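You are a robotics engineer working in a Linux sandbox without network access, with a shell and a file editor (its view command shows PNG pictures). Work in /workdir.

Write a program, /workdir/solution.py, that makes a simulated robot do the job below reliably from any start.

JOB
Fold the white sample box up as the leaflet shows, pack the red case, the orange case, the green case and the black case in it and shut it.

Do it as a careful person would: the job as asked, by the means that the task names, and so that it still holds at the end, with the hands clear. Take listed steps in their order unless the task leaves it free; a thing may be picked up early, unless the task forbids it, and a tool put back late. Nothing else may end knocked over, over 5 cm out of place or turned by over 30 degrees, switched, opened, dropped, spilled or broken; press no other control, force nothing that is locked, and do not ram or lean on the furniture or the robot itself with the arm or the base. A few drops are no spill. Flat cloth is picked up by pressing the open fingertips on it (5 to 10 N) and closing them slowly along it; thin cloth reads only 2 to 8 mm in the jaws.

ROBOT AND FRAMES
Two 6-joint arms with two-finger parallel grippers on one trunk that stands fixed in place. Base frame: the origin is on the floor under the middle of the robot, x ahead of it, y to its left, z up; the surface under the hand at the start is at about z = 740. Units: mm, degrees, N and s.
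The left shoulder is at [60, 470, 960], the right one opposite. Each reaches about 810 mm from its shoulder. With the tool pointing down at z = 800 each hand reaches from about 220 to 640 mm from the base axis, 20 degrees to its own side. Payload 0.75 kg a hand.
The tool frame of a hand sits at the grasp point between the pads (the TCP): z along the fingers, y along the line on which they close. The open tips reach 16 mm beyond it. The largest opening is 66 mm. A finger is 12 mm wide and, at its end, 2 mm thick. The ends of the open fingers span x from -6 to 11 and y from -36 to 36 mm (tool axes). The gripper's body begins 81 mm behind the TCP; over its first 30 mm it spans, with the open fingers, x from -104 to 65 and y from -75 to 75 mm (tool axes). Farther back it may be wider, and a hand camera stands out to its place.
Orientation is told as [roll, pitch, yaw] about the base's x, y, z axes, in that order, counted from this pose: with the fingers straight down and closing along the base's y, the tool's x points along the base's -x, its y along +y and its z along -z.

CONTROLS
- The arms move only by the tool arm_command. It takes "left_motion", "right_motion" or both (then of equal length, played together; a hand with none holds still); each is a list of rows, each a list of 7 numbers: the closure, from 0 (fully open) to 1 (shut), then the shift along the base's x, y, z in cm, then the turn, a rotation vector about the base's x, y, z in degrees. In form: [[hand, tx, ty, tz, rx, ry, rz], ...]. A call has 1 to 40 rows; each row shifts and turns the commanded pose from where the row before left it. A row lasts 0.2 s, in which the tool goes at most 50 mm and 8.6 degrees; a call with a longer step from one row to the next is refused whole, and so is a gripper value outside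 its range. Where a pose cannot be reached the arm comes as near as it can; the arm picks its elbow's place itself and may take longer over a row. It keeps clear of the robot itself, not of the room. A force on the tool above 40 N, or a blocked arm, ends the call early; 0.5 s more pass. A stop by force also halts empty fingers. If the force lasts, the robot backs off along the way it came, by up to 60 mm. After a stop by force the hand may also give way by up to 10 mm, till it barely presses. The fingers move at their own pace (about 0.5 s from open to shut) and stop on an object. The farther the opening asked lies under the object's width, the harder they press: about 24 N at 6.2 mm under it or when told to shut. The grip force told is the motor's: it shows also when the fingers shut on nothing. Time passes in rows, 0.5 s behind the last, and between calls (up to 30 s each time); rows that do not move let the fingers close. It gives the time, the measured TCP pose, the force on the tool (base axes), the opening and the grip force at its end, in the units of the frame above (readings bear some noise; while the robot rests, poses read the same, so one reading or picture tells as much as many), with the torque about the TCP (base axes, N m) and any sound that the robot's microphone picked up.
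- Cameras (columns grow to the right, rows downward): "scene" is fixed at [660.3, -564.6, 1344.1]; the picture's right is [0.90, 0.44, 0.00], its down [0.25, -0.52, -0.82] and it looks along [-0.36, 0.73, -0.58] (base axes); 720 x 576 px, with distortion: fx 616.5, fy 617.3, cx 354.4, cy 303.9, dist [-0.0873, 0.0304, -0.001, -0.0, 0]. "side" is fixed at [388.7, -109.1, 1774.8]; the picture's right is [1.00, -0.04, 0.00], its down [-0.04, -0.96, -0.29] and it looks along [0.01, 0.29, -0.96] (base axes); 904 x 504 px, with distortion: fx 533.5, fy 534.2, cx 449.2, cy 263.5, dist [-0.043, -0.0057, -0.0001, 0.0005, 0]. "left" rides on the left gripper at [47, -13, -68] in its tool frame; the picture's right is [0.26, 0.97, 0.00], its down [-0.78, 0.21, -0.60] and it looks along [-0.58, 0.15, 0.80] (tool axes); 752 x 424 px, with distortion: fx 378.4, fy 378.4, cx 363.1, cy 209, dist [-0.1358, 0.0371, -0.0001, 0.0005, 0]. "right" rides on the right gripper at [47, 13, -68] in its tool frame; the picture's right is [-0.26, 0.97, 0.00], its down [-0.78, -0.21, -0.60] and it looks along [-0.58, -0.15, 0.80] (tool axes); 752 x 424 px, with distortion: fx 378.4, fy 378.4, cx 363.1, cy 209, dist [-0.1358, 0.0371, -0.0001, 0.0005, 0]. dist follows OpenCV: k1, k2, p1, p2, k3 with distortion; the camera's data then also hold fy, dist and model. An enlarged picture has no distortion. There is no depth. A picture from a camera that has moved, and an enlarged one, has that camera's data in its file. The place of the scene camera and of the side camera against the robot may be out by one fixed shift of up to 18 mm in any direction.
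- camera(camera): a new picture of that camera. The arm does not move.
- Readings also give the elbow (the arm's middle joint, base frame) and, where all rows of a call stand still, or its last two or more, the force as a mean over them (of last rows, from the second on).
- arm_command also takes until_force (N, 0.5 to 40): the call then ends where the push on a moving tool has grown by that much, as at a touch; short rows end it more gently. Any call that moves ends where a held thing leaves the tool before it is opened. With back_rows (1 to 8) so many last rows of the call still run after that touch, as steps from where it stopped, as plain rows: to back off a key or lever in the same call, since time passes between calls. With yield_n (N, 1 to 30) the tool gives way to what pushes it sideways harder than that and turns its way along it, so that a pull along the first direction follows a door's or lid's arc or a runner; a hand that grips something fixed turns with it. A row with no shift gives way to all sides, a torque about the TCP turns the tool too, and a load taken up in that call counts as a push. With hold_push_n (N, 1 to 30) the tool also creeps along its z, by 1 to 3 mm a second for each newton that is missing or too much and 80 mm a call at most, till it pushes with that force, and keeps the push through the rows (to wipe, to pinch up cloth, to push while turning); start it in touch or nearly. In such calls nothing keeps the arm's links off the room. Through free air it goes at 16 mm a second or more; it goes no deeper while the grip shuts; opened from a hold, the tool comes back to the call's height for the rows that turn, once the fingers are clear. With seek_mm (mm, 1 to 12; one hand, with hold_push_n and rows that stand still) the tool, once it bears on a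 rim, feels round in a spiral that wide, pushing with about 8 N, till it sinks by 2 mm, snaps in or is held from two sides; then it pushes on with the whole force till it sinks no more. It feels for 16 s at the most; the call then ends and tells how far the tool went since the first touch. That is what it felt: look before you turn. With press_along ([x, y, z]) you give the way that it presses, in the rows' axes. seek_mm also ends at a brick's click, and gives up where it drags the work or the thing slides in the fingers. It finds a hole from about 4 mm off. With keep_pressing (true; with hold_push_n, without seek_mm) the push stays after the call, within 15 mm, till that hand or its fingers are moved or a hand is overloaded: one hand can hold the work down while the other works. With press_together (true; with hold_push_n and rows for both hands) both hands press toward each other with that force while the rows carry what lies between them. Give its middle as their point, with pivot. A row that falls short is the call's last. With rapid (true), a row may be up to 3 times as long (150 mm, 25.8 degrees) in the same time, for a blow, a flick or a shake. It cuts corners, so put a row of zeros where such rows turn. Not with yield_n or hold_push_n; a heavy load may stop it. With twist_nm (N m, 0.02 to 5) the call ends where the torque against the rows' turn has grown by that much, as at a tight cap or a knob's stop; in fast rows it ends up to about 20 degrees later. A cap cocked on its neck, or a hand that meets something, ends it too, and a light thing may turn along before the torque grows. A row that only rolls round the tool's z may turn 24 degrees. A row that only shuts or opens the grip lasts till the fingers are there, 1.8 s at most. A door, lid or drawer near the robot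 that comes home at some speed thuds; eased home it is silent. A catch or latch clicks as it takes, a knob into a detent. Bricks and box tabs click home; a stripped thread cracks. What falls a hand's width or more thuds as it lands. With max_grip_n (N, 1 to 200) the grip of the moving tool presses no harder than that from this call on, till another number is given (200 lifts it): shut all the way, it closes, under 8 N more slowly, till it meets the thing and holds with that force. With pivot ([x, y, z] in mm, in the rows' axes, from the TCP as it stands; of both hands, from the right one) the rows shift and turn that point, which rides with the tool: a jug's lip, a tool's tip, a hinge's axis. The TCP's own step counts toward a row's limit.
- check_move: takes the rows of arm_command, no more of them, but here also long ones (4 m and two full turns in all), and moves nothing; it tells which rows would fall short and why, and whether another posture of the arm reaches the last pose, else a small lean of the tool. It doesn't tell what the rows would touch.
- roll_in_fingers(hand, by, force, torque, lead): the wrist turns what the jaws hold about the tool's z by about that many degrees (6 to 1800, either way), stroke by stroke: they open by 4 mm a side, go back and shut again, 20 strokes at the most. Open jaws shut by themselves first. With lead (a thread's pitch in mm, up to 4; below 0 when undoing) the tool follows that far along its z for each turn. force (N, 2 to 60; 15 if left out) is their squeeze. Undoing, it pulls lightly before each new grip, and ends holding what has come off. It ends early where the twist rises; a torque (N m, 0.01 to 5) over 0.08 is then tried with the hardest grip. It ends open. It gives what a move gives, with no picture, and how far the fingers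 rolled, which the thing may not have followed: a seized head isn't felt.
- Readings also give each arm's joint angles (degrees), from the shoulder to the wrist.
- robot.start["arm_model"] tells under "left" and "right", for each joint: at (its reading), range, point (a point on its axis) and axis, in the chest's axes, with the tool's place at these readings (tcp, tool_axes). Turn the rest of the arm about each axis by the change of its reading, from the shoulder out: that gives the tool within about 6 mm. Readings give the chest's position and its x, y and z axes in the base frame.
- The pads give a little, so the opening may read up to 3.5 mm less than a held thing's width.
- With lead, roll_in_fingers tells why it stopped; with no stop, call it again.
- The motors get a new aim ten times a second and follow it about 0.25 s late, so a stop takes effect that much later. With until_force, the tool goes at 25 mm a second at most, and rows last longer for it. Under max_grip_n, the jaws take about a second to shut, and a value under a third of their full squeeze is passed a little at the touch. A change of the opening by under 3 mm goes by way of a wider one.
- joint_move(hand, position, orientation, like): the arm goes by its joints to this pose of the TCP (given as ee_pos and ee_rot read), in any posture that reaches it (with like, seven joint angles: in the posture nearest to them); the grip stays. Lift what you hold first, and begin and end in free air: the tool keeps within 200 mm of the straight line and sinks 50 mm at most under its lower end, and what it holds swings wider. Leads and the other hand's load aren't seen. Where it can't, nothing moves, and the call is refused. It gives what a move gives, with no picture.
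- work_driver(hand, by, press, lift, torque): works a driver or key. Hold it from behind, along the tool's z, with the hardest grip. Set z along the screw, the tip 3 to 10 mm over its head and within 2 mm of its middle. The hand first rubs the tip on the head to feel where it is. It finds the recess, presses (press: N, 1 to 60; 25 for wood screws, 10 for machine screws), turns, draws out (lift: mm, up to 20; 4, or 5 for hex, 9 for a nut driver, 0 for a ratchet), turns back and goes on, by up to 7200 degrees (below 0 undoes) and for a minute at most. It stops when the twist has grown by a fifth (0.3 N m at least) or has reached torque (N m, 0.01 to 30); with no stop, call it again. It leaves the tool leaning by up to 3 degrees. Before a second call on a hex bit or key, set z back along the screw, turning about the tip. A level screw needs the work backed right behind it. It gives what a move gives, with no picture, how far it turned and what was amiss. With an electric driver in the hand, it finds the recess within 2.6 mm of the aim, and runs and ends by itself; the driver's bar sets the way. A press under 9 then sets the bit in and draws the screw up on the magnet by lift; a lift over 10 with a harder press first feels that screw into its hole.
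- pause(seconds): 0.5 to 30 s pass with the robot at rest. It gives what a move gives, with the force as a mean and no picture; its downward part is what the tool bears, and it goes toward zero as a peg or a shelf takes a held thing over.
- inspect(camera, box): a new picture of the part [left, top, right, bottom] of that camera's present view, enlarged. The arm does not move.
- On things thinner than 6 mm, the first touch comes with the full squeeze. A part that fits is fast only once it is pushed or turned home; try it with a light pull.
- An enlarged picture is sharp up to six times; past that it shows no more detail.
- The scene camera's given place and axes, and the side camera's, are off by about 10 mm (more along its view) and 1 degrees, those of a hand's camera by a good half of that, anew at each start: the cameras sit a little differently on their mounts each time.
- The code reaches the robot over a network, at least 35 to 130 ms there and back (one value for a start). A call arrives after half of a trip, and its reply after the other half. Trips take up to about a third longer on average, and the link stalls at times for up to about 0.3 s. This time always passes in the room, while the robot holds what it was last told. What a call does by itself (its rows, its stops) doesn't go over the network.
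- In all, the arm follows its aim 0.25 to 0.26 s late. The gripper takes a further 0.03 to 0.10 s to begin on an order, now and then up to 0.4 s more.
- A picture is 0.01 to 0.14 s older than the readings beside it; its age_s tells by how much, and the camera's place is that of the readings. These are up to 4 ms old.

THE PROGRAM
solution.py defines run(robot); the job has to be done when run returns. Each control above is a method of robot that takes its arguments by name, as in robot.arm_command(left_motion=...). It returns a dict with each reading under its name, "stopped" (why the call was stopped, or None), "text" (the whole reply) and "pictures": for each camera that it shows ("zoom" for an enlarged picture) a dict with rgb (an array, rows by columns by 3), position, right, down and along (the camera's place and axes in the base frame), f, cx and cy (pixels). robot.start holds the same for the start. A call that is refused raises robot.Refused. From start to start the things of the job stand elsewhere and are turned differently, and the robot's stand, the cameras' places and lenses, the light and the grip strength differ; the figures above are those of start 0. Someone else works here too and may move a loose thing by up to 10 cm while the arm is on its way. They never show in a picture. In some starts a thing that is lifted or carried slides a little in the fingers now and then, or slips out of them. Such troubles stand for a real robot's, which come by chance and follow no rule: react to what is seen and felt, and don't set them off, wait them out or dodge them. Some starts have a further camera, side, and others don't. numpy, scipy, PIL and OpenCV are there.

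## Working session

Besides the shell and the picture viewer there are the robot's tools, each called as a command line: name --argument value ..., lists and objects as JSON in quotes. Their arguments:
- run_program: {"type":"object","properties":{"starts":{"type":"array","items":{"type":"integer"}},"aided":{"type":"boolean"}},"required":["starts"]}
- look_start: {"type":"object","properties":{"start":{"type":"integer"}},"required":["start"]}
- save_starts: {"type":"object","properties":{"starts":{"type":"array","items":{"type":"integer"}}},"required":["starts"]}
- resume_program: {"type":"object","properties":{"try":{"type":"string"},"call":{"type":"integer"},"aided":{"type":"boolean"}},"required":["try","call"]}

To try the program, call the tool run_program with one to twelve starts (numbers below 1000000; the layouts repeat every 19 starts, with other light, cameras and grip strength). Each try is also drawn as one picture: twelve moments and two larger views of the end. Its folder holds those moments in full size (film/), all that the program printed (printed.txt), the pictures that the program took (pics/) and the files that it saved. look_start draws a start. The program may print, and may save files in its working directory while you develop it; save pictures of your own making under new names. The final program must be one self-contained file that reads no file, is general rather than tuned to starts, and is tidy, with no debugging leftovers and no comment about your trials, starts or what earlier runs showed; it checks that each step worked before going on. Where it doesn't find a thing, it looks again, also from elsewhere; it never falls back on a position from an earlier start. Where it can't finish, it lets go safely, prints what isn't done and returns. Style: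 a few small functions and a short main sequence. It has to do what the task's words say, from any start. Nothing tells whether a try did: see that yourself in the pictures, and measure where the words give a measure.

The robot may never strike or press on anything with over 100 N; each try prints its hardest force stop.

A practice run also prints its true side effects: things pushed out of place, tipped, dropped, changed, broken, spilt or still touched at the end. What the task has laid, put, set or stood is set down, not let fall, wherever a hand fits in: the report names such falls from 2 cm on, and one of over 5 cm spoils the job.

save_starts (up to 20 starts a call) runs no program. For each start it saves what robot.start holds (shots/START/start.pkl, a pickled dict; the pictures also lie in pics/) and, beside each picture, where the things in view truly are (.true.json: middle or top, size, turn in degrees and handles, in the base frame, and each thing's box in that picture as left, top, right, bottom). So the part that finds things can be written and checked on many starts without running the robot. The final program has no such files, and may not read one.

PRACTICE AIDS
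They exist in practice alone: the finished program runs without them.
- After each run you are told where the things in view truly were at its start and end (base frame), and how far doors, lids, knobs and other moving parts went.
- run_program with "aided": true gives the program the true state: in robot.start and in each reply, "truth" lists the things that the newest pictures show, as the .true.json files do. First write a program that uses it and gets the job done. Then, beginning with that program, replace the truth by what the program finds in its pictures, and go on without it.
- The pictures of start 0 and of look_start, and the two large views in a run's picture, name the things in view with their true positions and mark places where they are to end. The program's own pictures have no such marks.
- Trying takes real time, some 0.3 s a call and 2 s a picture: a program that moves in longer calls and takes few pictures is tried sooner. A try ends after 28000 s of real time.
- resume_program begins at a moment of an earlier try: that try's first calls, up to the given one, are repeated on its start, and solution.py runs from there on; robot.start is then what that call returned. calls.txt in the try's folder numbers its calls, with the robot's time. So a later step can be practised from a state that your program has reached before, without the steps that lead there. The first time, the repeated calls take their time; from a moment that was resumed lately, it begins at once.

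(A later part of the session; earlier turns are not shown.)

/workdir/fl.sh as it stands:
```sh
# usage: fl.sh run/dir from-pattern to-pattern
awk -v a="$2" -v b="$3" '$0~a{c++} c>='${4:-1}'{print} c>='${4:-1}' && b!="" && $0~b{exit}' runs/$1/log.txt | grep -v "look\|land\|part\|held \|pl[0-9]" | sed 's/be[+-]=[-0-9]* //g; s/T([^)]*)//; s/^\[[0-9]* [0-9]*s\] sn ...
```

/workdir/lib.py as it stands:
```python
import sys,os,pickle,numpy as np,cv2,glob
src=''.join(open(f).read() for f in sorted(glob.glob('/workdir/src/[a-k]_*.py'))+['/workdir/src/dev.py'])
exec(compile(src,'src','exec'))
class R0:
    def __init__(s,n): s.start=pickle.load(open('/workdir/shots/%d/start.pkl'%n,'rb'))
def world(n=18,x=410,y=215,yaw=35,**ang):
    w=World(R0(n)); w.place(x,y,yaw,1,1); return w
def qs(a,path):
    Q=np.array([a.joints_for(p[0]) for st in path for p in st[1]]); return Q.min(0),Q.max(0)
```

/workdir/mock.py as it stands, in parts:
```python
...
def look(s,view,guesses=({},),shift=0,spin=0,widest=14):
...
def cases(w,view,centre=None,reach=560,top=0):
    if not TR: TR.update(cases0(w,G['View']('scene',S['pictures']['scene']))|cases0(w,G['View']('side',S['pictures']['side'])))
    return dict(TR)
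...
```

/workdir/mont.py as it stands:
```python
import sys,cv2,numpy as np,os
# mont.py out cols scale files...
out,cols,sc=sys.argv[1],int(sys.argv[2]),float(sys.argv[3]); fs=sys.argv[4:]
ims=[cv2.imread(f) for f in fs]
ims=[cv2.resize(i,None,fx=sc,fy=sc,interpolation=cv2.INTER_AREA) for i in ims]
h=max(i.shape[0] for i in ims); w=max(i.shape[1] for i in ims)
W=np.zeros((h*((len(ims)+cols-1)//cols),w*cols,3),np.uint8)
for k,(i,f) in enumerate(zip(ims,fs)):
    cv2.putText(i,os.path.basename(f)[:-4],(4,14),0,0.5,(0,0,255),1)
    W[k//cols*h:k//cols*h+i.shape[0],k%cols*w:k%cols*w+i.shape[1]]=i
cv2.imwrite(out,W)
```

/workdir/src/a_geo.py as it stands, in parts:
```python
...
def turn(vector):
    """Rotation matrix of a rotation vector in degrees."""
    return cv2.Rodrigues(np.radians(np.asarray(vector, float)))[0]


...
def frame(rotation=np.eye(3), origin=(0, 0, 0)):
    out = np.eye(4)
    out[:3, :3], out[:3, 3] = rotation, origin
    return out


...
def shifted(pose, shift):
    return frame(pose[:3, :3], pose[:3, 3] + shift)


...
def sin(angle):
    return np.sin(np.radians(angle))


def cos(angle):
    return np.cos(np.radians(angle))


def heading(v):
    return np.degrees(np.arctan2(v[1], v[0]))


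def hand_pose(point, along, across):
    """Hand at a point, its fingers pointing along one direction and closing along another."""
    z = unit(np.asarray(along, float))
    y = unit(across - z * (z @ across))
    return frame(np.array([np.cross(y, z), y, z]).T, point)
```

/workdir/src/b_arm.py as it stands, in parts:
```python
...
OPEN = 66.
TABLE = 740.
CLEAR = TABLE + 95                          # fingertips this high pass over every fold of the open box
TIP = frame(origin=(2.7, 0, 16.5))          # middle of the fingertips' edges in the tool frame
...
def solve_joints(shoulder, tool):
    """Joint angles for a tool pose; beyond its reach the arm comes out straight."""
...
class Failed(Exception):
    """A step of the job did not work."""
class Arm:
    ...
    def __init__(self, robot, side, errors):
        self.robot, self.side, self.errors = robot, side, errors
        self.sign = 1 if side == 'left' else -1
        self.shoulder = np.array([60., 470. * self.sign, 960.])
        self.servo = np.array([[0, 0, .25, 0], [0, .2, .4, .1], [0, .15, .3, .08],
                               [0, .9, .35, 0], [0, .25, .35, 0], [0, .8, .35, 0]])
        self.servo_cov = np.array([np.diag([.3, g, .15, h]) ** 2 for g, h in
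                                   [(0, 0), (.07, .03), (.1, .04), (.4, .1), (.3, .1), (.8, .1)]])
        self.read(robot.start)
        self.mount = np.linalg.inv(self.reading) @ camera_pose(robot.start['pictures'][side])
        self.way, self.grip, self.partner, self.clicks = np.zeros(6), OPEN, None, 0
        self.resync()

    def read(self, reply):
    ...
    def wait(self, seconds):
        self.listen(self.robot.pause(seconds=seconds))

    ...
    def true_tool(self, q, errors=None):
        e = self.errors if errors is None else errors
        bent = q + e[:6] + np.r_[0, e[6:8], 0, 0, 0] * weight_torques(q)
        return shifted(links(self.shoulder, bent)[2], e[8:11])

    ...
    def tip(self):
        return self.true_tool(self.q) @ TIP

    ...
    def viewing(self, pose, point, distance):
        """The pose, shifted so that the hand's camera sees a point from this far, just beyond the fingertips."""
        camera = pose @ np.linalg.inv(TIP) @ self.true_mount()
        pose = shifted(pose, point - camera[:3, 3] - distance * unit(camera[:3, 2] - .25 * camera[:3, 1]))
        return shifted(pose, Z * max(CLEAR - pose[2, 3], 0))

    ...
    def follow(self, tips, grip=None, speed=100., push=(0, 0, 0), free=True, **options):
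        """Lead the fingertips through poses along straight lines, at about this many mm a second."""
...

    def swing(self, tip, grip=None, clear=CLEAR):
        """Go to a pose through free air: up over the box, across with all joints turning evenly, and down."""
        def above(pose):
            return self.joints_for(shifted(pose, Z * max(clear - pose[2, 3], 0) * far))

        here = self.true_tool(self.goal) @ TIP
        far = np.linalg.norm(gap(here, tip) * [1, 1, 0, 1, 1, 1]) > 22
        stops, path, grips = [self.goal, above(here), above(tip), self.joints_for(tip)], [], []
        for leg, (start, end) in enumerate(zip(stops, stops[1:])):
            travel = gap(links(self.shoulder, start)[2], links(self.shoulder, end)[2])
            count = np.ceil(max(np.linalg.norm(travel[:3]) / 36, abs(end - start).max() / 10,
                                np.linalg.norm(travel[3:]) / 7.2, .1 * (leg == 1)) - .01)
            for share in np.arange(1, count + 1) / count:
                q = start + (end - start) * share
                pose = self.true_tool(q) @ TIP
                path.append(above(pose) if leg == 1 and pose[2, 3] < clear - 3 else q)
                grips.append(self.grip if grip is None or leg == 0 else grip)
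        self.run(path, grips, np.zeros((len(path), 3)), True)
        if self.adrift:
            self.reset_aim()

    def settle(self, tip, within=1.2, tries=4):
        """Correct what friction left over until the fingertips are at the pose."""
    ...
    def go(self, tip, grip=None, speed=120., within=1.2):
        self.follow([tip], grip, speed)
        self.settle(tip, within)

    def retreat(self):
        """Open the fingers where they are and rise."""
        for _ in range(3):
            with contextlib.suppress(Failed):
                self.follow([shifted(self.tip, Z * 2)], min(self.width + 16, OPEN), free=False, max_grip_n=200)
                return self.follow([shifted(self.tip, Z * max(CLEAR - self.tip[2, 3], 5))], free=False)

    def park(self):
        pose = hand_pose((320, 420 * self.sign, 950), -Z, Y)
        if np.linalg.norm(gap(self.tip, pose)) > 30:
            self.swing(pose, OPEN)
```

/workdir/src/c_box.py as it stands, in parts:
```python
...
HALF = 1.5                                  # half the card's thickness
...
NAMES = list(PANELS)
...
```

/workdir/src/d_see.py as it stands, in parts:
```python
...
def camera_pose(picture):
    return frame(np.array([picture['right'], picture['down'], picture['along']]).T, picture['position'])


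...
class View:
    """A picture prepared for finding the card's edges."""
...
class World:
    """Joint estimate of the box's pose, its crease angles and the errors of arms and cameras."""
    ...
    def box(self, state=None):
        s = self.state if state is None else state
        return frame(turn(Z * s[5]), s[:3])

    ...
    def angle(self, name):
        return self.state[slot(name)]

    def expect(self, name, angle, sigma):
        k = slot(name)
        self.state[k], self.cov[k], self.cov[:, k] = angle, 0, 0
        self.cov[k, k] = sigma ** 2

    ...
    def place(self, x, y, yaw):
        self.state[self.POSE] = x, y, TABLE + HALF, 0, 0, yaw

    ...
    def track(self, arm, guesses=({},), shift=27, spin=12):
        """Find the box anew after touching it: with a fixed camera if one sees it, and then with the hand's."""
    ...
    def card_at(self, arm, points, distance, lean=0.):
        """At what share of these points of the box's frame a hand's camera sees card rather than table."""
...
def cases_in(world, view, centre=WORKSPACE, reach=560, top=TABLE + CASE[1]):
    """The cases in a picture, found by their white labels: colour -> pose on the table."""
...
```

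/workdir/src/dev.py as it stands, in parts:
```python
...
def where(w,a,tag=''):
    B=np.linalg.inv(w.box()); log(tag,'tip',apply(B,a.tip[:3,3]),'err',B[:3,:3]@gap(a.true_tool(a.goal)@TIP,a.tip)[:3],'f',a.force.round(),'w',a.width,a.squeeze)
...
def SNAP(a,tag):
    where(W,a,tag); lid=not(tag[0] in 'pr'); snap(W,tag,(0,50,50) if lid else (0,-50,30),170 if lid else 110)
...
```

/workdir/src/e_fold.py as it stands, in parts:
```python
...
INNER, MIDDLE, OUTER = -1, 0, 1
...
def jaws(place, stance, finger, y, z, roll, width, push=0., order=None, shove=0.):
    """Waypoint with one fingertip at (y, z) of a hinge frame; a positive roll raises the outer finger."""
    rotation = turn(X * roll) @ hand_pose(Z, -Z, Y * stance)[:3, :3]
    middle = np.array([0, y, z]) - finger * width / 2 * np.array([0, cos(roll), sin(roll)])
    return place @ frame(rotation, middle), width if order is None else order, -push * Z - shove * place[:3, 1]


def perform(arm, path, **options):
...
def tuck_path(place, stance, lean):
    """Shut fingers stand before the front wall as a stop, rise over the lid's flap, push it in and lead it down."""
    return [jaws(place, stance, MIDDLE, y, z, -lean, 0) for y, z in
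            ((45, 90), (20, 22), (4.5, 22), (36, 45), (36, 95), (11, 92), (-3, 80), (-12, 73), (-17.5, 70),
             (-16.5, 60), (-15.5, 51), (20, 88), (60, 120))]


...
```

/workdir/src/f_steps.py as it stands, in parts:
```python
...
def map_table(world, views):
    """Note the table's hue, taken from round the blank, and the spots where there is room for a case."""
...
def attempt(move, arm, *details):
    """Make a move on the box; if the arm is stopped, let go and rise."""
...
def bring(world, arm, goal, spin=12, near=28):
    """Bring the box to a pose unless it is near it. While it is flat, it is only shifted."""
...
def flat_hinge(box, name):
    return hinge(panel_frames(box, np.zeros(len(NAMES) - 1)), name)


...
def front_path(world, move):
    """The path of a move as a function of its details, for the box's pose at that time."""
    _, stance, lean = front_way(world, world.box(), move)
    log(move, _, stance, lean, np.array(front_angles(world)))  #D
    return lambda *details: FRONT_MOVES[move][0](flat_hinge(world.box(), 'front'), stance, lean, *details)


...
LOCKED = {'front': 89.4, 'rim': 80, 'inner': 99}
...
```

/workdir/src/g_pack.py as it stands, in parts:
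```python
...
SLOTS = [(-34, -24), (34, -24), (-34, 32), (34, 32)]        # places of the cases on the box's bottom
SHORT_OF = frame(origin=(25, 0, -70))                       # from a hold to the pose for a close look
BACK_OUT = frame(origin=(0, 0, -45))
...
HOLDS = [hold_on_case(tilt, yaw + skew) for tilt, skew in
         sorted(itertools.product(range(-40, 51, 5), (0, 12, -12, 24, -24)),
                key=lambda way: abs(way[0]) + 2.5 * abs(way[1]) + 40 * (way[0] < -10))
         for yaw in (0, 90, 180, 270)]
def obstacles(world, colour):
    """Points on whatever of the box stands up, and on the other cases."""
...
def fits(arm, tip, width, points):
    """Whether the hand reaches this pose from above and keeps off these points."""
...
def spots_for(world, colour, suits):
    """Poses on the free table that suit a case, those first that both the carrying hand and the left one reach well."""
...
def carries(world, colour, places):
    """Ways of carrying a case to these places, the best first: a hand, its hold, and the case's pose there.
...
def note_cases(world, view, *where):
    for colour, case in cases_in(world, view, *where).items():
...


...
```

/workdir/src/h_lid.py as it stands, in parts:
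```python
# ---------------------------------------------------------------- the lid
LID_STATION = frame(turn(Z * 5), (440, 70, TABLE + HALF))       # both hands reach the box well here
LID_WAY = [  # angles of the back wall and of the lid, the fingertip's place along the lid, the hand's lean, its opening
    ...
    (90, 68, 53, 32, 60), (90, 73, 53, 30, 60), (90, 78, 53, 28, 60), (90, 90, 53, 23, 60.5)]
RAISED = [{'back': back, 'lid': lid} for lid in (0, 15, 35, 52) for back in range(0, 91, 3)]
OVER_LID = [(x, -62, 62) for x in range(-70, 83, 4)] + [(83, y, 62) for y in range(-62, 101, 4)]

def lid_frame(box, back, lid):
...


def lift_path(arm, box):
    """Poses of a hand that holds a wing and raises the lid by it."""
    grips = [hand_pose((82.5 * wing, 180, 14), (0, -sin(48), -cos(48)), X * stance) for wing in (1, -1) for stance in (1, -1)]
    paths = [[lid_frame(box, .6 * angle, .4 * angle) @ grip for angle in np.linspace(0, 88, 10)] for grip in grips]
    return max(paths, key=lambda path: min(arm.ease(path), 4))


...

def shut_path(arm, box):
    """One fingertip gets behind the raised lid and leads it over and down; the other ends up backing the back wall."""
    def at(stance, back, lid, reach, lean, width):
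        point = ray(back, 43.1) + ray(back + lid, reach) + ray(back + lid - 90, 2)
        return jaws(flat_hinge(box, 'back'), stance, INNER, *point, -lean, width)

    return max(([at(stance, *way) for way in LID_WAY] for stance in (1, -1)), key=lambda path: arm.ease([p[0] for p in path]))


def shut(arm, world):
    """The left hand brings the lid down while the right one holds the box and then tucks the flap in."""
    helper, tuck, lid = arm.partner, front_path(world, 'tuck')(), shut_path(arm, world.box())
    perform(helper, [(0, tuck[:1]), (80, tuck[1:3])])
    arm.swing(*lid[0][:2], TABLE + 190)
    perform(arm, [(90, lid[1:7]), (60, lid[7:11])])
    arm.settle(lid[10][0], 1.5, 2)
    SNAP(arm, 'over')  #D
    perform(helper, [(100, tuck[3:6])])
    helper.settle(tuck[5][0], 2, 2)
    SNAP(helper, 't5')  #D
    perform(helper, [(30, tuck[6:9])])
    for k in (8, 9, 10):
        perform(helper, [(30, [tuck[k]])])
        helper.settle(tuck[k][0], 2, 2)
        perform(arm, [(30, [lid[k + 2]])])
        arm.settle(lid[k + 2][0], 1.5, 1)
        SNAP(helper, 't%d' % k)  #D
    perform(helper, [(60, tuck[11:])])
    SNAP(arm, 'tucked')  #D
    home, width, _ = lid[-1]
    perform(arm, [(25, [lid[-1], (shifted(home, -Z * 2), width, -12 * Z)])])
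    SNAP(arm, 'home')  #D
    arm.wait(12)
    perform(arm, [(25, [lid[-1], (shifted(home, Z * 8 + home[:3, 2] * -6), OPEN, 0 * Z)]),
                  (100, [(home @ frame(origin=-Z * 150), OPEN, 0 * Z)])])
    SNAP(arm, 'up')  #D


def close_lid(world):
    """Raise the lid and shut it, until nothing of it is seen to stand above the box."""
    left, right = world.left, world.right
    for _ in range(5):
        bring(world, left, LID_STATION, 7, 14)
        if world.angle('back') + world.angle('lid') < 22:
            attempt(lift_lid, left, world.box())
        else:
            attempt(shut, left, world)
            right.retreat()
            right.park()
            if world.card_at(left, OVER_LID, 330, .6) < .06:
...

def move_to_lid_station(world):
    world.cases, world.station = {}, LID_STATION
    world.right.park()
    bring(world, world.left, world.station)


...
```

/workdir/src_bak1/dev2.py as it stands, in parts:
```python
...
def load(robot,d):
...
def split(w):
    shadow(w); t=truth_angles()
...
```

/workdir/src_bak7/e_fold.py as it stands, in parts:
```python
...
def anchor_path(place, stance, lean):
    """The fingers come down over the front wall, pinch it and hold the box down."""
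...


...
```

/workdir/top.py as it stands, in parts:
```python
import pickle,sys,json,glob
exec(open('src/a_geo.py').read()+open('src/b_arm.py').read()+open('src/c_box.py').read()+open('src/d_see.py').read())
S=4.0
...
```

View /workdir/v/m.png

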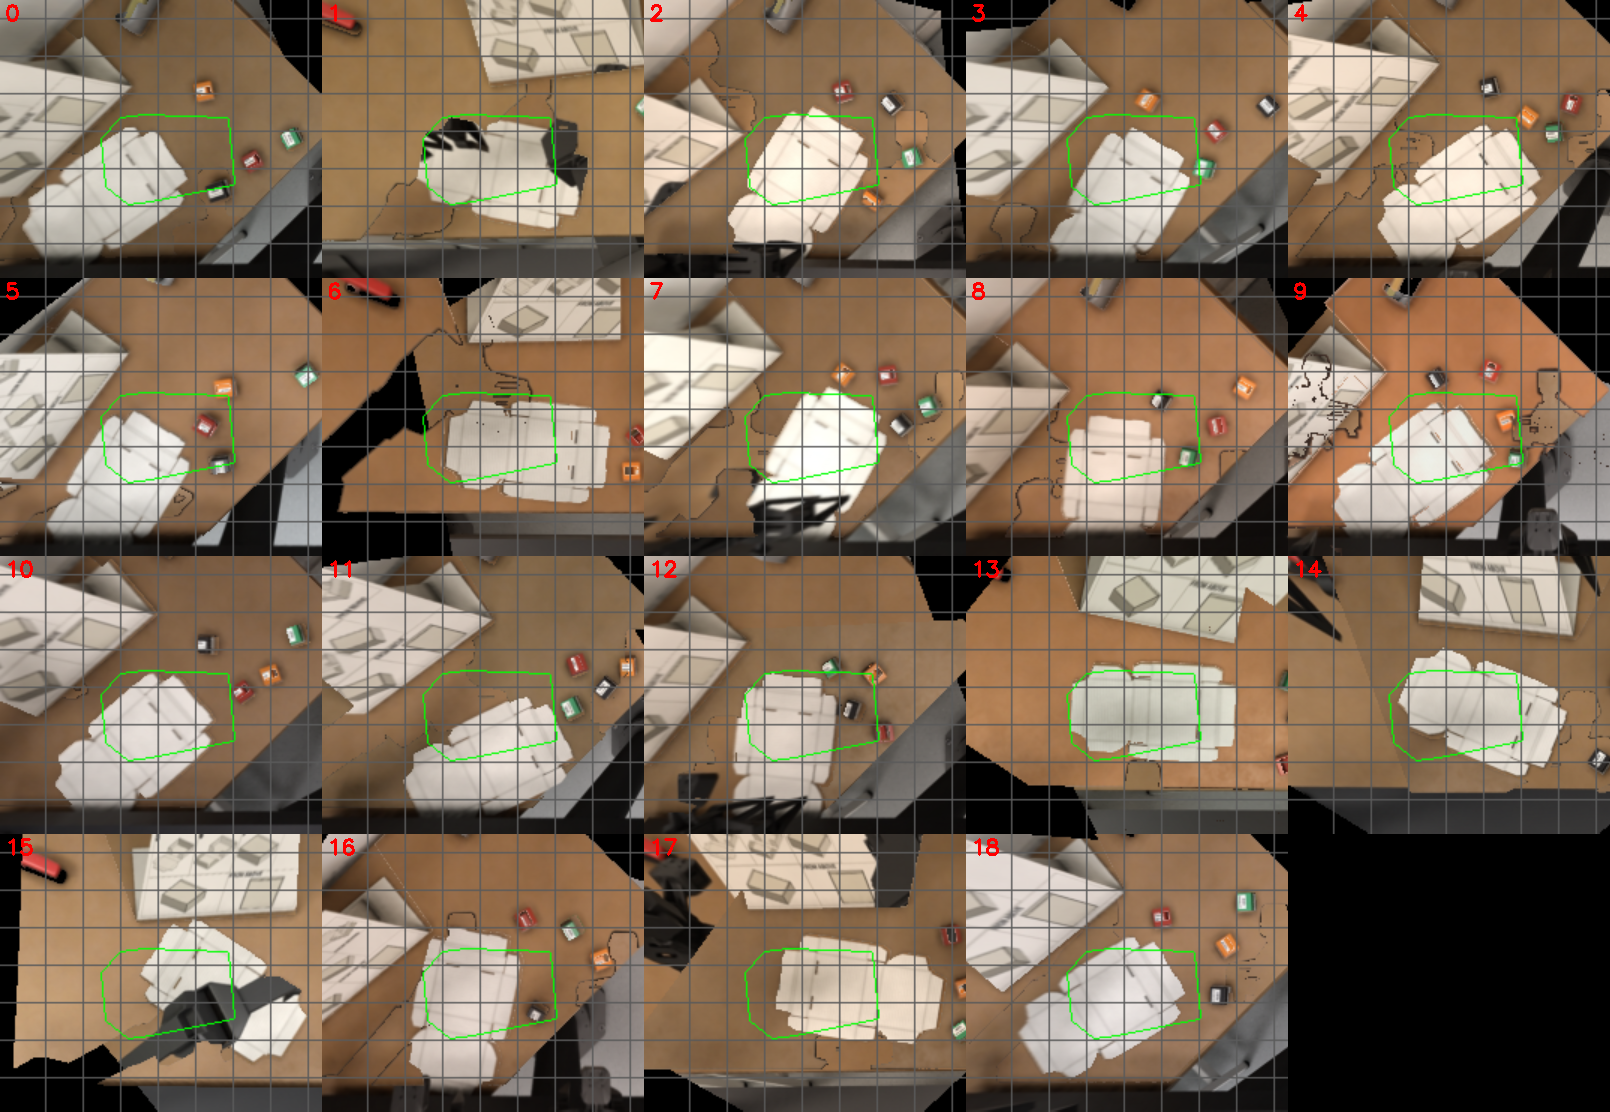

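```bash
cd /workdir; cp -r src src_bak9; python3 - <<'E'
import re
p='src/h_lid.py'; s=open(p).read()
a=s.index('LID_STATION ='); b=s.index('RAISED =')
s=s[:a]+'''LID_STATION = frame(turn(Z * 4), (436, 60, TABLE + HALF))       # both hands reach the box well here
LID_WAY = [  # angles of the back wall and of the lid, the fingertip's place along the lid, the hand's lean, its opening
    (34, 0, 165, 42, 6), (23, 0, 140, 45, 6), (27, 0, 106, 47, 6), (44, 0, 104, 50, 6), (64, 4, 95, 48, 6),
    (80, 10, 80, 45, 10), (88, 22, 64, 42, 40), (90, 35, 56, 38, 66), (90, 52, 54, 35, 66),
    (90, 68, 53, 32, 60), (90, 73, 53, 30, 60), (90, 78, 53, 28, 60), (90, 90, 53, 23, 60.5)]
'''+s[b:]
a=s.index('def lift_path'); b=s.index('def shut_path')
s=s[:a]+'''def anchor_path(box):
    """Shut fingers come down on a packed case, so that the tray cannot tip."""
    return [(box @ hand_pose((38, -9, z), (.18, .58, -1), Y), 0, -push * Z) for z, push in ((95, 0), (34, 0), (18, 0), (19, 12))]


def lift_path(box):
    """Poses of a hand that holds a wing and raises the lid by it."""
    grip = hand_pose((-82.5, 185, 14), (0, -sin(47), -cos(47)), X)
    return [lid_frame(box, .92 * angle, .08 * angle) @ grip for angle in np.linspace(0, 81, 10)]


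def lift_lid(arm, box):
    """While the other hand holds the tray down, pinch a wing and bend the back wall up."""
    helper, anchor, path = arm.partner, anchor_path(box), lift_path(box)
    perform(helper, [(0, anchor[:1]), (100, anchor[1:2])])
    helper.settle(anchor[1][0], 2, 1)
    perform(helper, [(50, anchor[2:])])
    where(W, helper, 'anchor')  #D
    arm.swing(shifted(path[0], Z * 50), 40)
    arm.go(path[0], speed=80, within=2)
    arm.follow(path[:1], 0, free=False)
    arm.follow(path[1:], speed=70, free=False)
    SNAP(arm, 'lift')  #D
    arm.wait(10)
    arm.follow(path[:4:-1], speed=90, free=False)
    arm.follow(path[5:6], 36, free=False)
    arm.follow([path[5] @ frame(origin=-Z * 80)], free=False)
    perform(helper, [(60, anchor[2:0:-1]), (100, anchor[:1])])
    SNAP(arm, 'rest')  #D


'''+s[b:]
s=s.replace("jaws(flat_hinge(box, 'back'), stance","jaws(flat_hinge(box, 'back') @ frame(origin=X * -12), stance")
a=s.index('def shut(arm'); b=s.index('def move_to_lid_station')
s=s[:a]+'''def shut(arm, world):
    """The left hand brings the lid down while the right one holds the box and then tucks the flap in."""
    helper, tuck, lid = arm.partner, front_path(world, 'tuck')(), shut_path(arm, world.box())
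    perform(helper, [(0, tuck[:1]), (80, tuck[1:3])])
    arm.swing(*lid[0][:2])
    perform(arm, [(90, lid[1:6])])
    SNAP(arm, 'o5')  #D
    perform(arm, [(60, lid[6:10])])
    arm.settle(lid[9][0], 1.5, 2)
    SNAP(arm, 'over')  #D
    perform(helper, [(100, tuck[3:6])])
    helper.settle(tuck[5][0], 2, 2)
    SNAP(helper, 't5')  #D
    perform(helper, [(30, tuck[6:9])])
    for k in (8, 9, 10):
        perform(helper, [(30, [tuck[k]])])
        helper.settle(tuck[k][0], 2, 2)
        perform(arm, [(30, [lid[k + 1]])])
        arm.settle(lid[k + 1][0], 1.5, 1)
        SNAP(helper, 't%d' % k)  #D
    perform(helper, [(60, tuck[11:])])
    SNAP(arm, 'tucked')  #D
    home, width, _ = lid[-1]
    perform(arm, [(25, [lid[-1], (shifted(home, -Z * 2), width, -12 * Z)])])
    SNAP(arm, 'home')  #D
    arm.wait(12)
    perform(arm, [(25, [lid[-1], (shifted(home, Z * 8 + home[:3, 2] * -6), OPEN, 0 * Z)]),
                  (100, [(home @ frame(origin=-Z * 150), OPEN, 0 * Z)])])
    SNAP(arm, 'up')  #D


def close_lid(world):
    """Raise the lid and shut it, until nothing of it is seen to stand above the box."""
    left, right = world.left, world.right
    for _ in range(3):
        if world.angle('back') < 20:
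            bring(world, left, LID_STATION, 5, 12)
            left.clear = right.clear = ABOVE_LID
            attempt(lift_lid, left, world.box())
            world.expect('back', 35, 5)
            world.track(left, RAISED)
        else:
            bring(world, left, LID_STATION, 15, 45)
        if world.angle('back') >= 20:
            attempt(shut, left, world)
            right.retreat()
            right.park()
            if world.card_at(left, OVER_LID, 330, .6) < .06:
                SNAP(left, 'end')  #D
                return
            world.track(left, RAISED)
    raise Failed('the lid does not stay shut')


'''+s[b:]
s=s.replace("OVER_LID =","ABOVE_LID = TABLE + 200\nOVER_LID =")
open(p,'w').write(s)
p='src/b_arm.py'; s=open(p).read()
s=s.replace("self.partner, self.clicks = np.zeros(6), OPEN, None, 0","self.partner, self.clicks, self.clear = np.zeros(6), OPEN, None, 0, CLEAR")
s=s.replace("max(CLEAR - pose[2, 3], 0)","max(self.clear - pose[2, 3], 0)")
s=s.replace("def swing(self, tip, grip=None, clear=CLEAR):","def swing(self, tip, grip=None, clear=None):")
s=s.replace("        here = self.true_tool(self.goal) @ TIP\n        far","        here, clear = self.true_tool(self.goal) @ TIP, clear or self.clear\n        far")
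open(p,'w').write(s)
p='src/e_fold.py'; s=open(p).read()
s=s.replace("return [jaws(place, stance, MIDDLE, y, z, -lean, 0) for y, z in","return [jaws(place @ frame(origin=X * 12), stance, MIDDLE, y, z, -lean, 0) for y, z in")
open(p,'w').write(s)
E
c() { sed 's/be[+-]=[-0-9]* //g; s/(the readings.*//' | cut -c1-190; }; echo 67; sh fl.sh 071_start67 "LOCKED" "END" | c | tail -14; echo 66; sh fl.sh 071_start66 "station" "END" 2 | grep -v "^fold\|tip\|ear" | c | head -24
```

```text
67
[311 692s] LOCKED 0 True
[311 692s] carry red left [484.6 -35. ] tilt 25 [351. 145.6]
[321 704s] at [ 3.2 -3.9 2.9 -0.6 -0.2 -0.6]
[323 707s] grip 36.6 0.0
[332 714s] carry red left [480.8 -26.8] tilt 20 [351.2 145.5]
[342 726s] at [-1.2 -0.7 -3. -0.1 -0.2 -0.6]
[344 728s] grip 36.5 0.0
[351 732s] CHEAT lost [] s+=90 s-=88 fe+=90 fe-=90 F=89 rim=80 in=99
[351 732s] STEP FAILED the left arm cannot reach that far
[357 736s] CHEAT lost [] s+=90 s-=88 fe+=90 fe-=90 F=89 rim=80 in=99
[357 736s] STEP FAILED the left arm cannot reach that far
[363 740s] CHEAT lost [] s+=90 s-=88 fe+=90 fe-=90 F=89 rim=80 in=99
[363 740s] STEP FAILED the left arm cannot reach that far
[366 744s] END
66
[291 621s] station [340. 200.] 45.0
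[291 621s] bring [-21.4 -35.3 0. 0. 0. 13.2]
[300 634s] pin 4.0 -1 15 [-0. 16.7]
[303 641s] raise 2.4 -1 35 [-0. 16.7]
[319 682s] strip [3. 3. 3.4 4.3 4.8] table 19 25 s+=86 s-=88 fe+=85 fe-=85 F=45 rim=27 in=3
[321 682s] pin 4.0 -1 15 [43.1 74.2]
[324 688s] roll 2.5 -1 30 [43.1 74.2]
[345 726s] strip [3.2 3.2 3.4 4. 4.3] table 19 25 s+=88 s-=90 fe+=86 fe-=87 F=51 rim=55 in=33
[347 726s] pin 4.0 -1 15 [ 51.4 140.8]
[350 733s] roll 2.5 -1 30 [ 51.4 140.8]
[370 769s] strip [2.8 2.9 3.1 3.3 3.5] table 19 25 s+=88 s-=88 fe+=86 fe-=86 F=52 rim=54 in=63
[372 769s] pin 4.0 -1 15 [ 51.8 170.4]
[375 776s] roll 2.5 -1 30 [ 51.8 170.4]
[401 814s] LOCKED 0 True
[401 814s] carry red left [592. 91.7] tilt 20 [336. 161.]
[407 823s] at [ 0.8 0.7 1.5 -0.2 -0.1 0.1]
[409 824s] grip 36.8 0.3
[419 834s] STEP FAILED no hand can take the red case
[427 842s] STEP FAILED no hand can take the red case
[436 852s] STEP FAILED no hand can take the red case
[441 859s] END
```

```bash
cd /workdir; sed -n '/LOCKED/,$p' runs/071_start67/log.txt | sed 's/[fb]e[+-]=[-0-9]* //g' | cut -c1-150 | head -20; grep -h "station\|carry\|close look" runs/071_start66/log.txt | cut -c1-220; grep -h "close look\|  at \|grip" runs/071_start{61,64,68,69,70,72,75}/log.txt | sed 's/^[^]]*\] *//; s/  */ /g' | tr '\n' ' ' | sed 's/close look/\n/g' | grep -v "grip 4[2-9]" | cut -c1-130; ls runs/071_start67/pics | grep "^3[0-4].*png" | tr '\n' ' ';  ls runs/071_start66/pics | grep "^[34][019].*png" | tr '\n' ' '
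```

```text
[311 692s] LOCKED 0 True
[311 692s] carry red left [484.6 -35. ] tilt 25 [351.  145.6]
[314 698s] close look red [-6.5 10.9  0.   0.   0.   0.3]
[321 704s]   at [ 3.2 -3.9  2.9 -0.6 -0.2 -0.6]
[323 707s]   grip 36.6 0.0
[327 710s] look scene 0.73 E(365 185 y35)  | T(364 186 741 y35 t0) s+=90 s-=88 F=89 rim=80 in=99
[328 710s] look left 0.00 E(365 185 y35)  | T(364 186 741 y35 t0) s+=90 s-=88 F=89 rim=80 in=99
[330 713s] look left 0.59 E(365 185 y35)  | T(364 186 741 y35 t0) s+=90 s-=88 F=89 rim=80 in=99
[332 714s] carry red left [480.8 -26.8] tilt 20 [351.2 145.5]
[335 719s] close look red [-0.9  0.8  0.   0.   0.   0.6]
[342 726s]   at [-1.2 -0.7 -3.  -0.1 -0.2 -0.6]
[344 728s]   grip 36.5 0.0
[349 732s] look scene 0.68 E(365 185 y35)  | T(364 186 741 y35 t0) s+=90 s-=88 F=89 rim=80 in=99
[350 732s] look left 0.00 E(365 185 y35)  | T(364 186 741 y35 t0) s+=90 s-=88 F=89 rim=80 in=99
[351 732s] CHEAT lost [] T(364 186 741 y35 t0) s+=90 s-=88 F=89 rim=80 in=99
[351 732s] STEP FAILED the left arm cannot reach that far
[355 736s] look scene 0.74 E(364 186 y35)  | T(364 186 741 y35 t0) s+=90 s-=88 F=89 rim=80 in=99
[356 736s] look left 0.00 E(364 186 y35)  | T(364 186 741 y35 t0) s+=90 s-=88 F=89 rim=80 in=99
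[357 736s] CHEAT lost [] T(364 186 741 y35 t0) s+=90 s-=88 F=89 rim=80 in=99
[357 736s] STEP FAILED the left arm cannot reach that far
[18 46s] station [380. 220.] {'red': array([588.9,  84.7]), 'orange': array([458.8,  39.8]), 'green': array([358.4,  11.2]), 'black': array([568.8, 226.1])} [42.7 33.  24. ] 467
[18 46s] carry orange right [458.8  39.8] tilt 25 [450.   0.]
[30 71s] close look orange [4.8 5.8 0.  0.  0.  0.8]
[54 100s] carry black left [572.4 233.6] tilt 25 [650. 160.]
[56 107s] close look black [-0.9 -1.5  0.   0.   0.   0.4]
[212 455s] carry green right [362.7  18.6] tilt 0 [490. -80.]
[216 468s] close look green [-0.2 -1.5  0.   0.   0.  -0.2]
[291 621s] station [340. 200.] 45.0
[401 814s] carry red left [592.   91.7] tilt 20 [336. 161.]
[403 819s] close look red [-3.2  1.   0.   0.   0.  -0.8]

 black None 
 red [ -5.3 -61.6 0. 0. 0. 2.2] 
 red [ -3.7 -33.5 0. 0. 0. -0.8] 
 red [6.9 5.7 0. 0. 0. 0. ] at [-1. 0.8 -0.4 0.2 -0.1 -0.3] grip 37.0 0.0 
 green [ 0.7 7.4 0. 0. 0. -167.9] 
 black [ -6. -10.2 0. 0. 0. -1.6] at [-3.3 4.1 -6.6 1.1 0.6 -0. ] 
301_right.png 307_right.png 308_scene.png 317_zoom.png 318_left.png 321_left.png 322_zoom.png 323_zoom.png 328_right.png 329_scene.png 335_zoom.png 336_zoom.png 340_zoom.png 341_zoom.png 349_zoom.png 301_zoom.png 302_left.png 311_zoom.png 312_left.png 395_right.png 396_scene.png 401_zoom.png 402_zoom.png 410_zoom.png 411_left.png 413_left.png 414_zoom.png 415_zoom.png 
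```

```bash
cd /workdir; ls runs/071_start67/pics | grep "^3[12]" | tr '\n' ' '; cat > t23.py <<'E'
from lib import *
import json
def recs(d):
    f=open(d+'/looks.pkl','rb'); out=[]
    while 1:
        try: out.append(pickle.load(f))
        except EOFError: return out
def loadpic(f):
    p=json.load(open(f[:-4]+'.json')); p['rgb']=cv2.imread(f)[...,::-1].copy(); return p
if __name__=='__main__':
  for s in map(int,sys.argv[1:]):
    d='runs/071_start%d'%s; Rr=recs(d); w=World(R0(s%19)); w.state[:]=Rr[len(Rr)//2]['out']
    ST=[r for r in Rr if r['name']=='left']
    for side in ('left','right'):
        r=[r for r in Rr if r['name']==side]
    for f in sorted(glob.glob(d+'/pics/*_left.png')+glob.glob(d+'/pics/*_right.png'),key=lambda f:int(os.path.basename(f).split('_')[0])):
        p=json.load(open(f[:-4]+'.json'))
        if p['position'][2]<915: print(s,os.path.basename(f),np.array(p['position']).round(),list(p)[:12] if 0 else '')
E
python3 t23.py 67 66
```

```text
317_zoom.json 317_zoom.png 318_left.json 318_left.png 321_left.json 321_left.png 322_zoom.json 322_zoom.png 323_zoom.json 323_zoom.png 328_right.json 328_right.png 329_scene.json 329_scene.png 67 009_left.png [232. 120. 893.] 
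67 012_left.png [393. 378. 895.] 
67 018_left.png [218. 233. 899.] 
67 034_left.png [273. 193. 897.] 
67 046_left.png [261. 198. 900.] 
67 058_left.png [267. 203. 899.] 
67 071_left.png [266. 202. 897.] 
67 084_left.png [270. 202. 898.] 
67 098_left.png [280. 215. 895.] 
67 111_left.png [379. 296. 890.] 
67 122_left.png [379. 297. 887.] 
67 135_left.png [370. 288. 891.] 
67 144_left.png [277. 182. 914.] 
67 156_left.png [382. 269. 890.] 
67 164_left.png [484. 256. 903.] 
67 183_left.png [457. 236. 903.] 
67 191_left.png [363. 273. 902.] 
67 200_left.png [332. 264. 900.] 
67 259_left.png [392.  92. 892.] 
67 269_left.png [405. 303. 910.] 
67 279_left.png [253. 216. 910.] 
67 288_left.png [398. 264. 914.] 
67 294_right.png [405. -23. 884.] 
67 296_right.png [168. 129. 880.] 
67 301_right.png [389.  48. 900.] 
67 307_right.png [377.   3. 872.] 
67 328_right.png [353. -23. 897.] 
67 358_left.png [403.  54. 873.] 
67 372_left.png [440.  15. 914.] 
67 379_left.png [402.  54. 882.] 
67 395_left.png [448.   8. 880.] 
67 401_left.png [448.   8. 880.] 
67 407_left.png [447.   8. 880.] 
66 009_left.png [230. 152. 892.] 
66 012_left.png [373. 389. 894.] 
66 018_left.png [182. 286. 885.] 
66 028_right.png [385.  21. 872.] 
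66 031_right.png [150. 145. 872.] 
66 033_right.png [260.  79. 911.] 
66 036_right.png [354.  78. 883.] 
66 038_right.png [338.  12. 856.] 
66 066_left.png [341. 236. 897.] 
66 069_left.png [478. 160. 855.] 
66 091_left.png [583. 183. 880.] 
66 107_left.png [286. 209. 900.] 
66 118_left.png [282. 204. 901.] 
66 129_left.png [294. 213. 899.] 
66 140_left.png [310. 226. 899.] 
66 148_left.png [339. 230. 899.] 
66 160_left.png [306. 215. 900.] 
66 170_left.png [412. 296. 889.] 
66 180_left.png [396. 285. 887.] 
66 192_left.png [381. 274. 889.] 
66 200_left.png [481. 254. 901.] 
66 209_left.png [415. 304. 910.] 
66 218_left.png [459. 243. 900.] 
66 226_left.png [371. 280. 901.] 
66 237_left.png [329. 268. 914.] 
66 247_left.png [305. 266. 900.] 
66 251_right.png [296.  45. 887.] 
66 293_left.png [315.  95. 905.] 
66 302_left.png [336. 126. 905.] 
66 312_left.png [398.  99. 898.] 
66 321_left.png [399. 317. 908.] 
66 331_left.png [251. 221. 909.] 
66 340_left.png [369. 285. 915.] 
66 347_right.png [392.  20. 864.] 
66 368_right.png [378.  -5. 899.] 
66 395_right.png [376.   4. 884.] 
66 421_right.png [378.   5. 885.] 
66 447_left.png [491. 144. 866.] 
66 458_left.png [535. 122. 904.] 
```

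```bash
cd /workdir; python3 mont.py v/m.png 2 0.62 runs/071_start67/pics/{358,379}_left.png runs/071_start66/pics/{447,458}_left.png; grep "calibrated" runs/071_start6[67]/log.txt | cut -c1-200
```

```text
runs/071_start66/log.txt:[14 34s] calibrated 5 [ -0.1   0.1   0.1   1.5  -0.1   0.9   0.    0.   -0.   -0.2   1.9  -2.4  -1.5 -11.    0.4   0.6   0.3]
runs/071_start66/log.txt:[28 66s] calibrated 5 [ 0.  -0.6  0.4 -0.5  0.5 -1.   0.1  0.   0.   0.2  1.   0.5  4.6 -5.4  0.5  0.7  0.5]
runs/071_start67/log.txt:[14 33s] calibrated 5 [ 0.   0.1  0.3 -0.6 -1.2  1.3  0.  -0.1  0.2 -0.   1.2 -3.1  1.6  4.7  0.4  0.4  0.2]
runs/071_start67/log.txt:[259 597s] calibrated 5 [-0.2 -0.5  0.2  1.6 -1.4 -3.2  0.   0.   0.2  0.4  0.5 -0.9  7.3 -5.6 -0.3  0.4  0. ]
```

View /workdir/v/m.png

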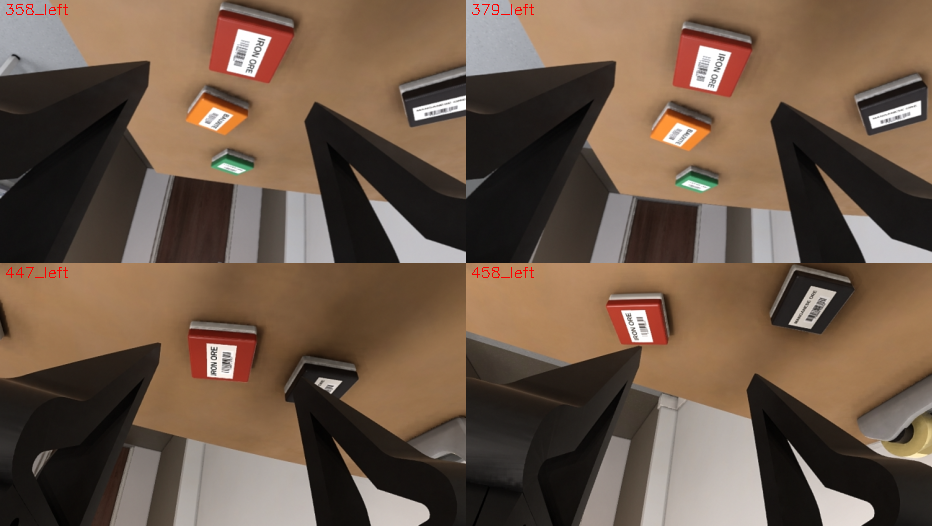

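```bash
cd /workdir; cat > t24.py <<'E'
from t23 import *
from scipy.optimize import least_squares
def things(n):
    T=[]
    for f in glob.glob('shots/%d/**/*.true.json'%n,recursive=True):
        d=json.load(open(f)); T+=d if isinstance(d,list) else d['things']
    return T
for s,ks in ((67,(358,379)),(66,(69,447))):
    d='runs/071_start%d'%s; Rr=recs(d); w=World(R0(s%19))
    C={tuple(t['centre']) for t in things(s%19) if t['name']=='case'}; print(C)
    p0=json.load(open(sorted(glob.glob(d+'/pics/00*_left.json'))[0])); 
    w.state[:]=Rr[-1]['out']; print(w.left.errors)
    for k in ks:
        p=loadpic(d+'/pics/%03d_left.png'%k); v=View('left',p)
        for top in (747,752,757,762,767):
            f=cases_in(w,v,np.array(p['position'])+[70,-60,0],130,top); print(s,k,top,[(c[1][:2,3].round(),round(c[0],1)) for c in LASTP] if 0 else [(c[1][:2,3].round().tolist(),round(c[0],1)) for c in globals().get('LASTP') or sys.modules['lib'].LASTP])
E
python3 t24.py
```

```text
{(630.0, -169.0, 748.0), (525.0, -98.0, 748.0), (606.0, 70.0, 748.0), (480.0, -24.0, 748.0)}
[-0.3 -0.6  0.4 -0.6 -1.6  1.3  0.   0.1  1.4  1.   0.8 -3.1  1.8  4.4  0.5  0.3  0.2]
67 358 747 [([486.0, -32.0], np.float64(4.5)), ([534.0, -112.0], np.float64(4.7))]
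67 358 752 [([483.0, -28.0], np.float64(3.3)), ([529.0, -105.0], np.float64(3.5))]
67 358 757 [([480.0, -25.0], np.float64(2.9)), ([524.0, -99.0], np.float64(3.3))]
67 358 762 [([476.0, -22.0], np.float64(2.8)), ([519.0, -93.0], np.float64(3.2))]
67 358 767 [([513.0, -86.0], np.float64(3.5)), ([473.0, -19.0], np.float64(3.6)), ([585.0, 63.0], np.float64(5.9))]
67 379 747 [([486.0, -32.0], np.float64(4.7)), ([534.0, -112.0], np.float64(4.8))]
67 379 752 [([483.0, -29.0], np.float64(3.5)), ([529.0, -106.0], np.float64(3.6))]
67 379 757 [([480.0, -26.0], np.float64(2.9)), ([524.0, -100.0], np.float64(3.4))]
67 379 762 [([477.0, -23.0], np.float64(2.9)), ([519.0, -94.0], np.float64(3.2))]
67 379 767 [([587.0, 64.0], np.float64(3.0)), ([514.0, -88.0], np.float64(3.2)), ([474.0, -20.0], np.float64(3.4))]
{(596.0, 92.0, 748.0), (575.0, 233.0, 748.0), (465.0, 46.0, 748.0), (365.0, 17.0, 748.0)}
[ -0.5  -0.6   0.3   1.6  -0.1   0.6   0.1   0.1  -1.7  -0.   -0.9  -2.7  -1.5 -11.6   0.4   0.7   0.1]
66 69 747 []
66 69 752 []
66 69 757 []
66 69 762 []
66 69 767 []
66 447 747 [([600.0, 89.0], np.float64(3.9))]
66 447 752 [([595.0, 92.0], np.float64(3.0))]
66 447 757 [([590.0, 94.0], np.float64(2.8))]
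66 447 762 [([585.0, 96.0], np.float64(3.3))]
66 447 767 [([580.0, 99.0], np.float64(4.5))]
```

```bash
cd /workdir; cat > t25.py <<'E'
from t23 import *
for s,ks,c in ((67,(358,379),(480,-24)),(66,(447,),(596,92))):
    d='runs/071_start%d'%s; Rr=recs(d); w=World(R0(s%19)); w.state[:]=Rr[-1]['out']; a=w.left
    for k in ks:
        p=loadpic(d+'/pics/%03d_left.png'%k); q=solve_joints(a.shoulder,camera_pose(p)@np.linalg.inv(a.mount)); tip=a.true_tool(q)@TIP
        print(s,k,'q',q.round(),'tip',tip[:3,3].round(),'z',tip[:3,2].round(2)*100,'x',tip[:3,0].round(2)*100,'target',(tip@np.linalg.inv(SHORT_OF))[:3,3].round())
E
python3 t25.py; sed -n 311,327p runs/071_start67/calls.txt | tr '\n' ';'; grep "^\[31[0-9]\|^\[32[0-4]" runs/071_start67/log.txt | grep '!!' | cut -c1-300
```

```text
67 358 q [-49.  45.  68.  -7.  43.  10.] tip [454.  -6. 814.] z [ 21. -37. -90.] x [-51.  75. -43.] target [481. -51. 762.]
67 379 q [-49.  47.  62.  -4.  53.   9.] tip [449.  -2. 816.] z [ 16. -29. -94.] x [-52.  79. -34.] target [474. -42. 759.]
66 447 q [-36.  47.  65.   0.  47.  -4.] tip [552. 116. 798.] z [ 29. -18. -94.] x [-78.  53. -34.] target [591.  90. 741.]
311 693.2 s inspect;312 695.2 s arm_command;313 697.6 s arm_command;314 697.8 s camera;315 698.9 s arm_command;316 699.7 s arm_command;317 700.5 s arm_command;318 701.3 s arm_command;319 702.2 s arm_command;320 703.5 s arm_command;321 704.5 s arm_command;322 705.8 s arm_command;323 706.8 s arm_command;324 707.8 s arm_command;325 709.5 s arm_command;326 710.3 s arm_command;327 710.4 s inspect;
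```

```bash
cd /workdir; grep -h '!!' runs/071_start*/log.txt | sed 's/^[^!]*!! //; s/[0-9.]\+/N/g' | cut -c1-170 | sort | uniq -c | sort -rn | head -12; sed -n '/^\[27[0-9]/,/LOCKED/p' runs/071_start67/log.txt | sed 's/[fb]e[+-]=[-0-9]* //g' | cut -c1-170 | tail -14; sed -n 296,311p runs/071_start67/calls.txt | awk '{printf "%s %s %s;",$1,$2,$4}'
```

```text
     89 stopped in row N (left hand): the force on the tool passed its limit at N N (the readings are from after the stop); the commanded pose is now the measured one
     20 stopped in row N (right hand): the force on the tool passed its limit at N N (the readings are from after the stop); the commanded pose is now the measured one
     14 stopped in row N (left hand): the held thing left the tool; the commanded pose is now the measured one
     10 stopped in row N (right hand): the held thing left the tool; the commanded pose is now the measured one
      9 heard: click, click
[283 652s] pin tip [16.5  8.   5.8] err [0.5 0.3 1.7] f [-2. -0. 16.] w 7.9 0.0
[283 652s] roll 2.5 -1 30 [52.7 76. ]
[285 656s] look right 0.80 E(364 186 y35) rim~19 | T(362 185 741 y35 t0) s+=87 s-=88 F=50 rim=27 in=1
[291 669s] pr tip [-43.5 -64.6   5.6] err [-5.5  1.4 -3.9] f [ 1. 13. 12.] w 8.4 20.9
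[293 669s] snap pr T(364 187 741 y35 t0) s+=90 s-=90 F=90 rim=72 in=108
[296 673s]    !! heard: click, click
[296 673s] ps tip [-42.2 -65.6  19.5] err [-4.2  0.4  3.1] f [ 0. 10. 21.] w 8.8 19.7
[298 673s] snap ps T(364 187 741 y35 t0) s+=90 s-=90 F=90 rim=80 in=100
[306 689s] look scene 0.75 E(365 185 y35)  | T(364 186 741 y35 t0) s+=90 s-=88 F=89 rim=80 in=99
[307 689s] look left 0.32 E(365 185 y35)  | T(364 186 741 y35 t0) s+=90 s-=88 F=89 rim=80 in=99
[309 692s] look left 0.50 E(365 185 y35)  | T(364 186 741 y35 t0) s+=90 s-=88 F=89 rim=80 in=99
[309 692s] pz tip [-18.1  40.4 175.4] err [ 3.8 -7.7  8.4] f [ 1. -0. -8.] w 65.6 0.2
[311 692s] snap pz T(364 186 741 y35 t0) s+=90 s-=88 F=89 rim=80 in=99
[311 692s] LOCKED 0 True
296 673.3 arm_command;297 673.4 inspect;298 673.6 inspect;299 677.3 pause;300 678.6 arm_command;301 680.6 arm_command;302 682.4 arm_command;303 683.4 arm_command;304 685.0 arm_command;305 688.7 arm_command;306 688.8 inspect;307 689.2 camera;308 692.5 arm_command;309 692.6 camera;310 693.1 inspect;311 693.2 inspect;
```

```bash
cd /workdir; cat > t26.py <<'E'
from t23 import *
import time
w=World(R0(9)); w.place(348,253,37)
views=[View(n,w.robot.start['pictures'][n]) for n in w.misses]
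for v in views: w.look(v,shift=27,spin=6); note_cases(w,v)
map_table(w,views); print(len(w.room))
w.place(340,200,45)
for n in NAMES[1:7]: w.expect(n,89,1)
for n,a in LOCKED.items(): w.expect(n,a,1)
P=lambda x,y,yaw: frame(turn(Z*yaw),(x,y,TABLE))
for red in ((632,21),(660,40),(680,-20)):
 for yaw in range(0,90,15):
    w.cases=dict(red=P(*red,yaw),black=P(651,159,-28),orange=P(450,0,-50),green=P(490,-80,-52))
    pts=obstacles(w,'red'); case=w.cases['red']; far=np.linalg.norm(case[:3,3]-w.left.shoulder)
    H={a.side:[h for h in HOLDS if fits(a,case@h,OPEN,pts)] for a in w.arms.values()}
    sp=spots_for(w,'red',lambda spot: np.linalg.norm(spot - w.left.shoulder) < far - 25); t=time.time()
    c=next(carries(w,'red',sp),None)
    print(red,yaw,{k:len(v) for k,v in H.items()},len(sp),c and (c[0].side,round(float(np.degrees(np.arccos(-c[1][2,2])))),c[2][:2,3]),'%.1f'%(time.time()-t))
E
python3 t26.py; python3 -c "
from t23 import *
d='runs/071_start66'; Rr=recs(d); w=World(R0(9)); w.state[:]=Rr[-1]['out']
for f in sorted(glob.glob(d+'/pics/4[5-9]*.png')):
    n=f.split('_')[-1][:-4]
    if n in('left','scene','side'): print(f[-14:],{k:(p[:2,3].round().tolist(),round(heading(p[:,0])%90)) for k,p in cases_in(w,View(n,loadpic(f))).items()})
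"
```

```text
482
(632, 21) 0 {'left': 0, 'right': 0} 40 None 1.1
(632, 21) 15 {'left': 0, 'right': 0} 40 None 1.2
(632, 21) 30 {'left': 0, 'right': 0} 40 None 1.6
(632, 21) 45 {'left': 0, 'right': 0} 40 None 1.6
(632, 21) 60 {'left': 0, 'right': 0} 40 None 1.5
(632, 21) 75 {'left': 0, 'right': 0} 40 None 1.4
(660, 40) 0 {'left': 0, 'right': 0} 40 None 1.5
(660, 40) 15 {'left': 0, 'right': 0} 40 None 1.5
(660, 40) 30 {'left': 0, 'right': 0} 40 None 1.5
(660, 40) 45 {'left': 0, 'right': 0} 40 None 1.4
(660, 40) 60 {'left': 0, 'right': 0} 40 None 1.6
(660, 40) 75 {'left': 0, 'right': 0} 40 None 1.6
(680, -20) 0 {'left': 0, 'right': 0} 40 None 1.4
(680, -20) 15 {'left': 0, 'right': 0} 40 None 1.1
(680, -20) 30 {'left': 0, 'right': 0} 40 None 1.5
(680, -20) 45 {'left': 0, 'right': 0} 40 None 1.2
(680, -20) 60 {'left': 0, 'right': 0} 40 None 1.7
(680, -20) 75 {'left': 0, 'right': 0} 40 None 1.7
s/458_left.png {'red': ([627.0, 24.0], 73), 'black': ([645.0, 160.0], 63)}
s/460_left.png {'red': ([625.0, 25.0], 74), 'orange': ([449.0, 4.0], 40), 'green': ([490.0, -77.0], 38), 'black': ([643.0, 163.0], 63)}
s/462_left.png {'red': ([627.0, 24.0], 73), 'orange': ([450.0, 3.0], 40), 'green': ([492.0, -79.0], 37), 'black': ([646.0, 162.0], 62)}
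/464_scene.png {'red': ([628.0, 22.0], 73), 'orange': ([450.0, 2.0], 40), 'black': ([648.0, 160.0], 63)}
s/470_left.png {}
s/472_left.png {'red': ([627.0, 21.0], 74), 'orange': ([449.0, 1.0], 40), 'green': ([490.0, -81.0], 39), 'black': ([646.0, 159.0], 62)}
s/479_left.png {}
s/481_left.png {'red': ([627.0, 21.0], 72), 'orange': ([450.0, 1.0], 40), 'green': ([491.0, -81.0], 38), 'black': ([646.0, 160.0], 63)}
```

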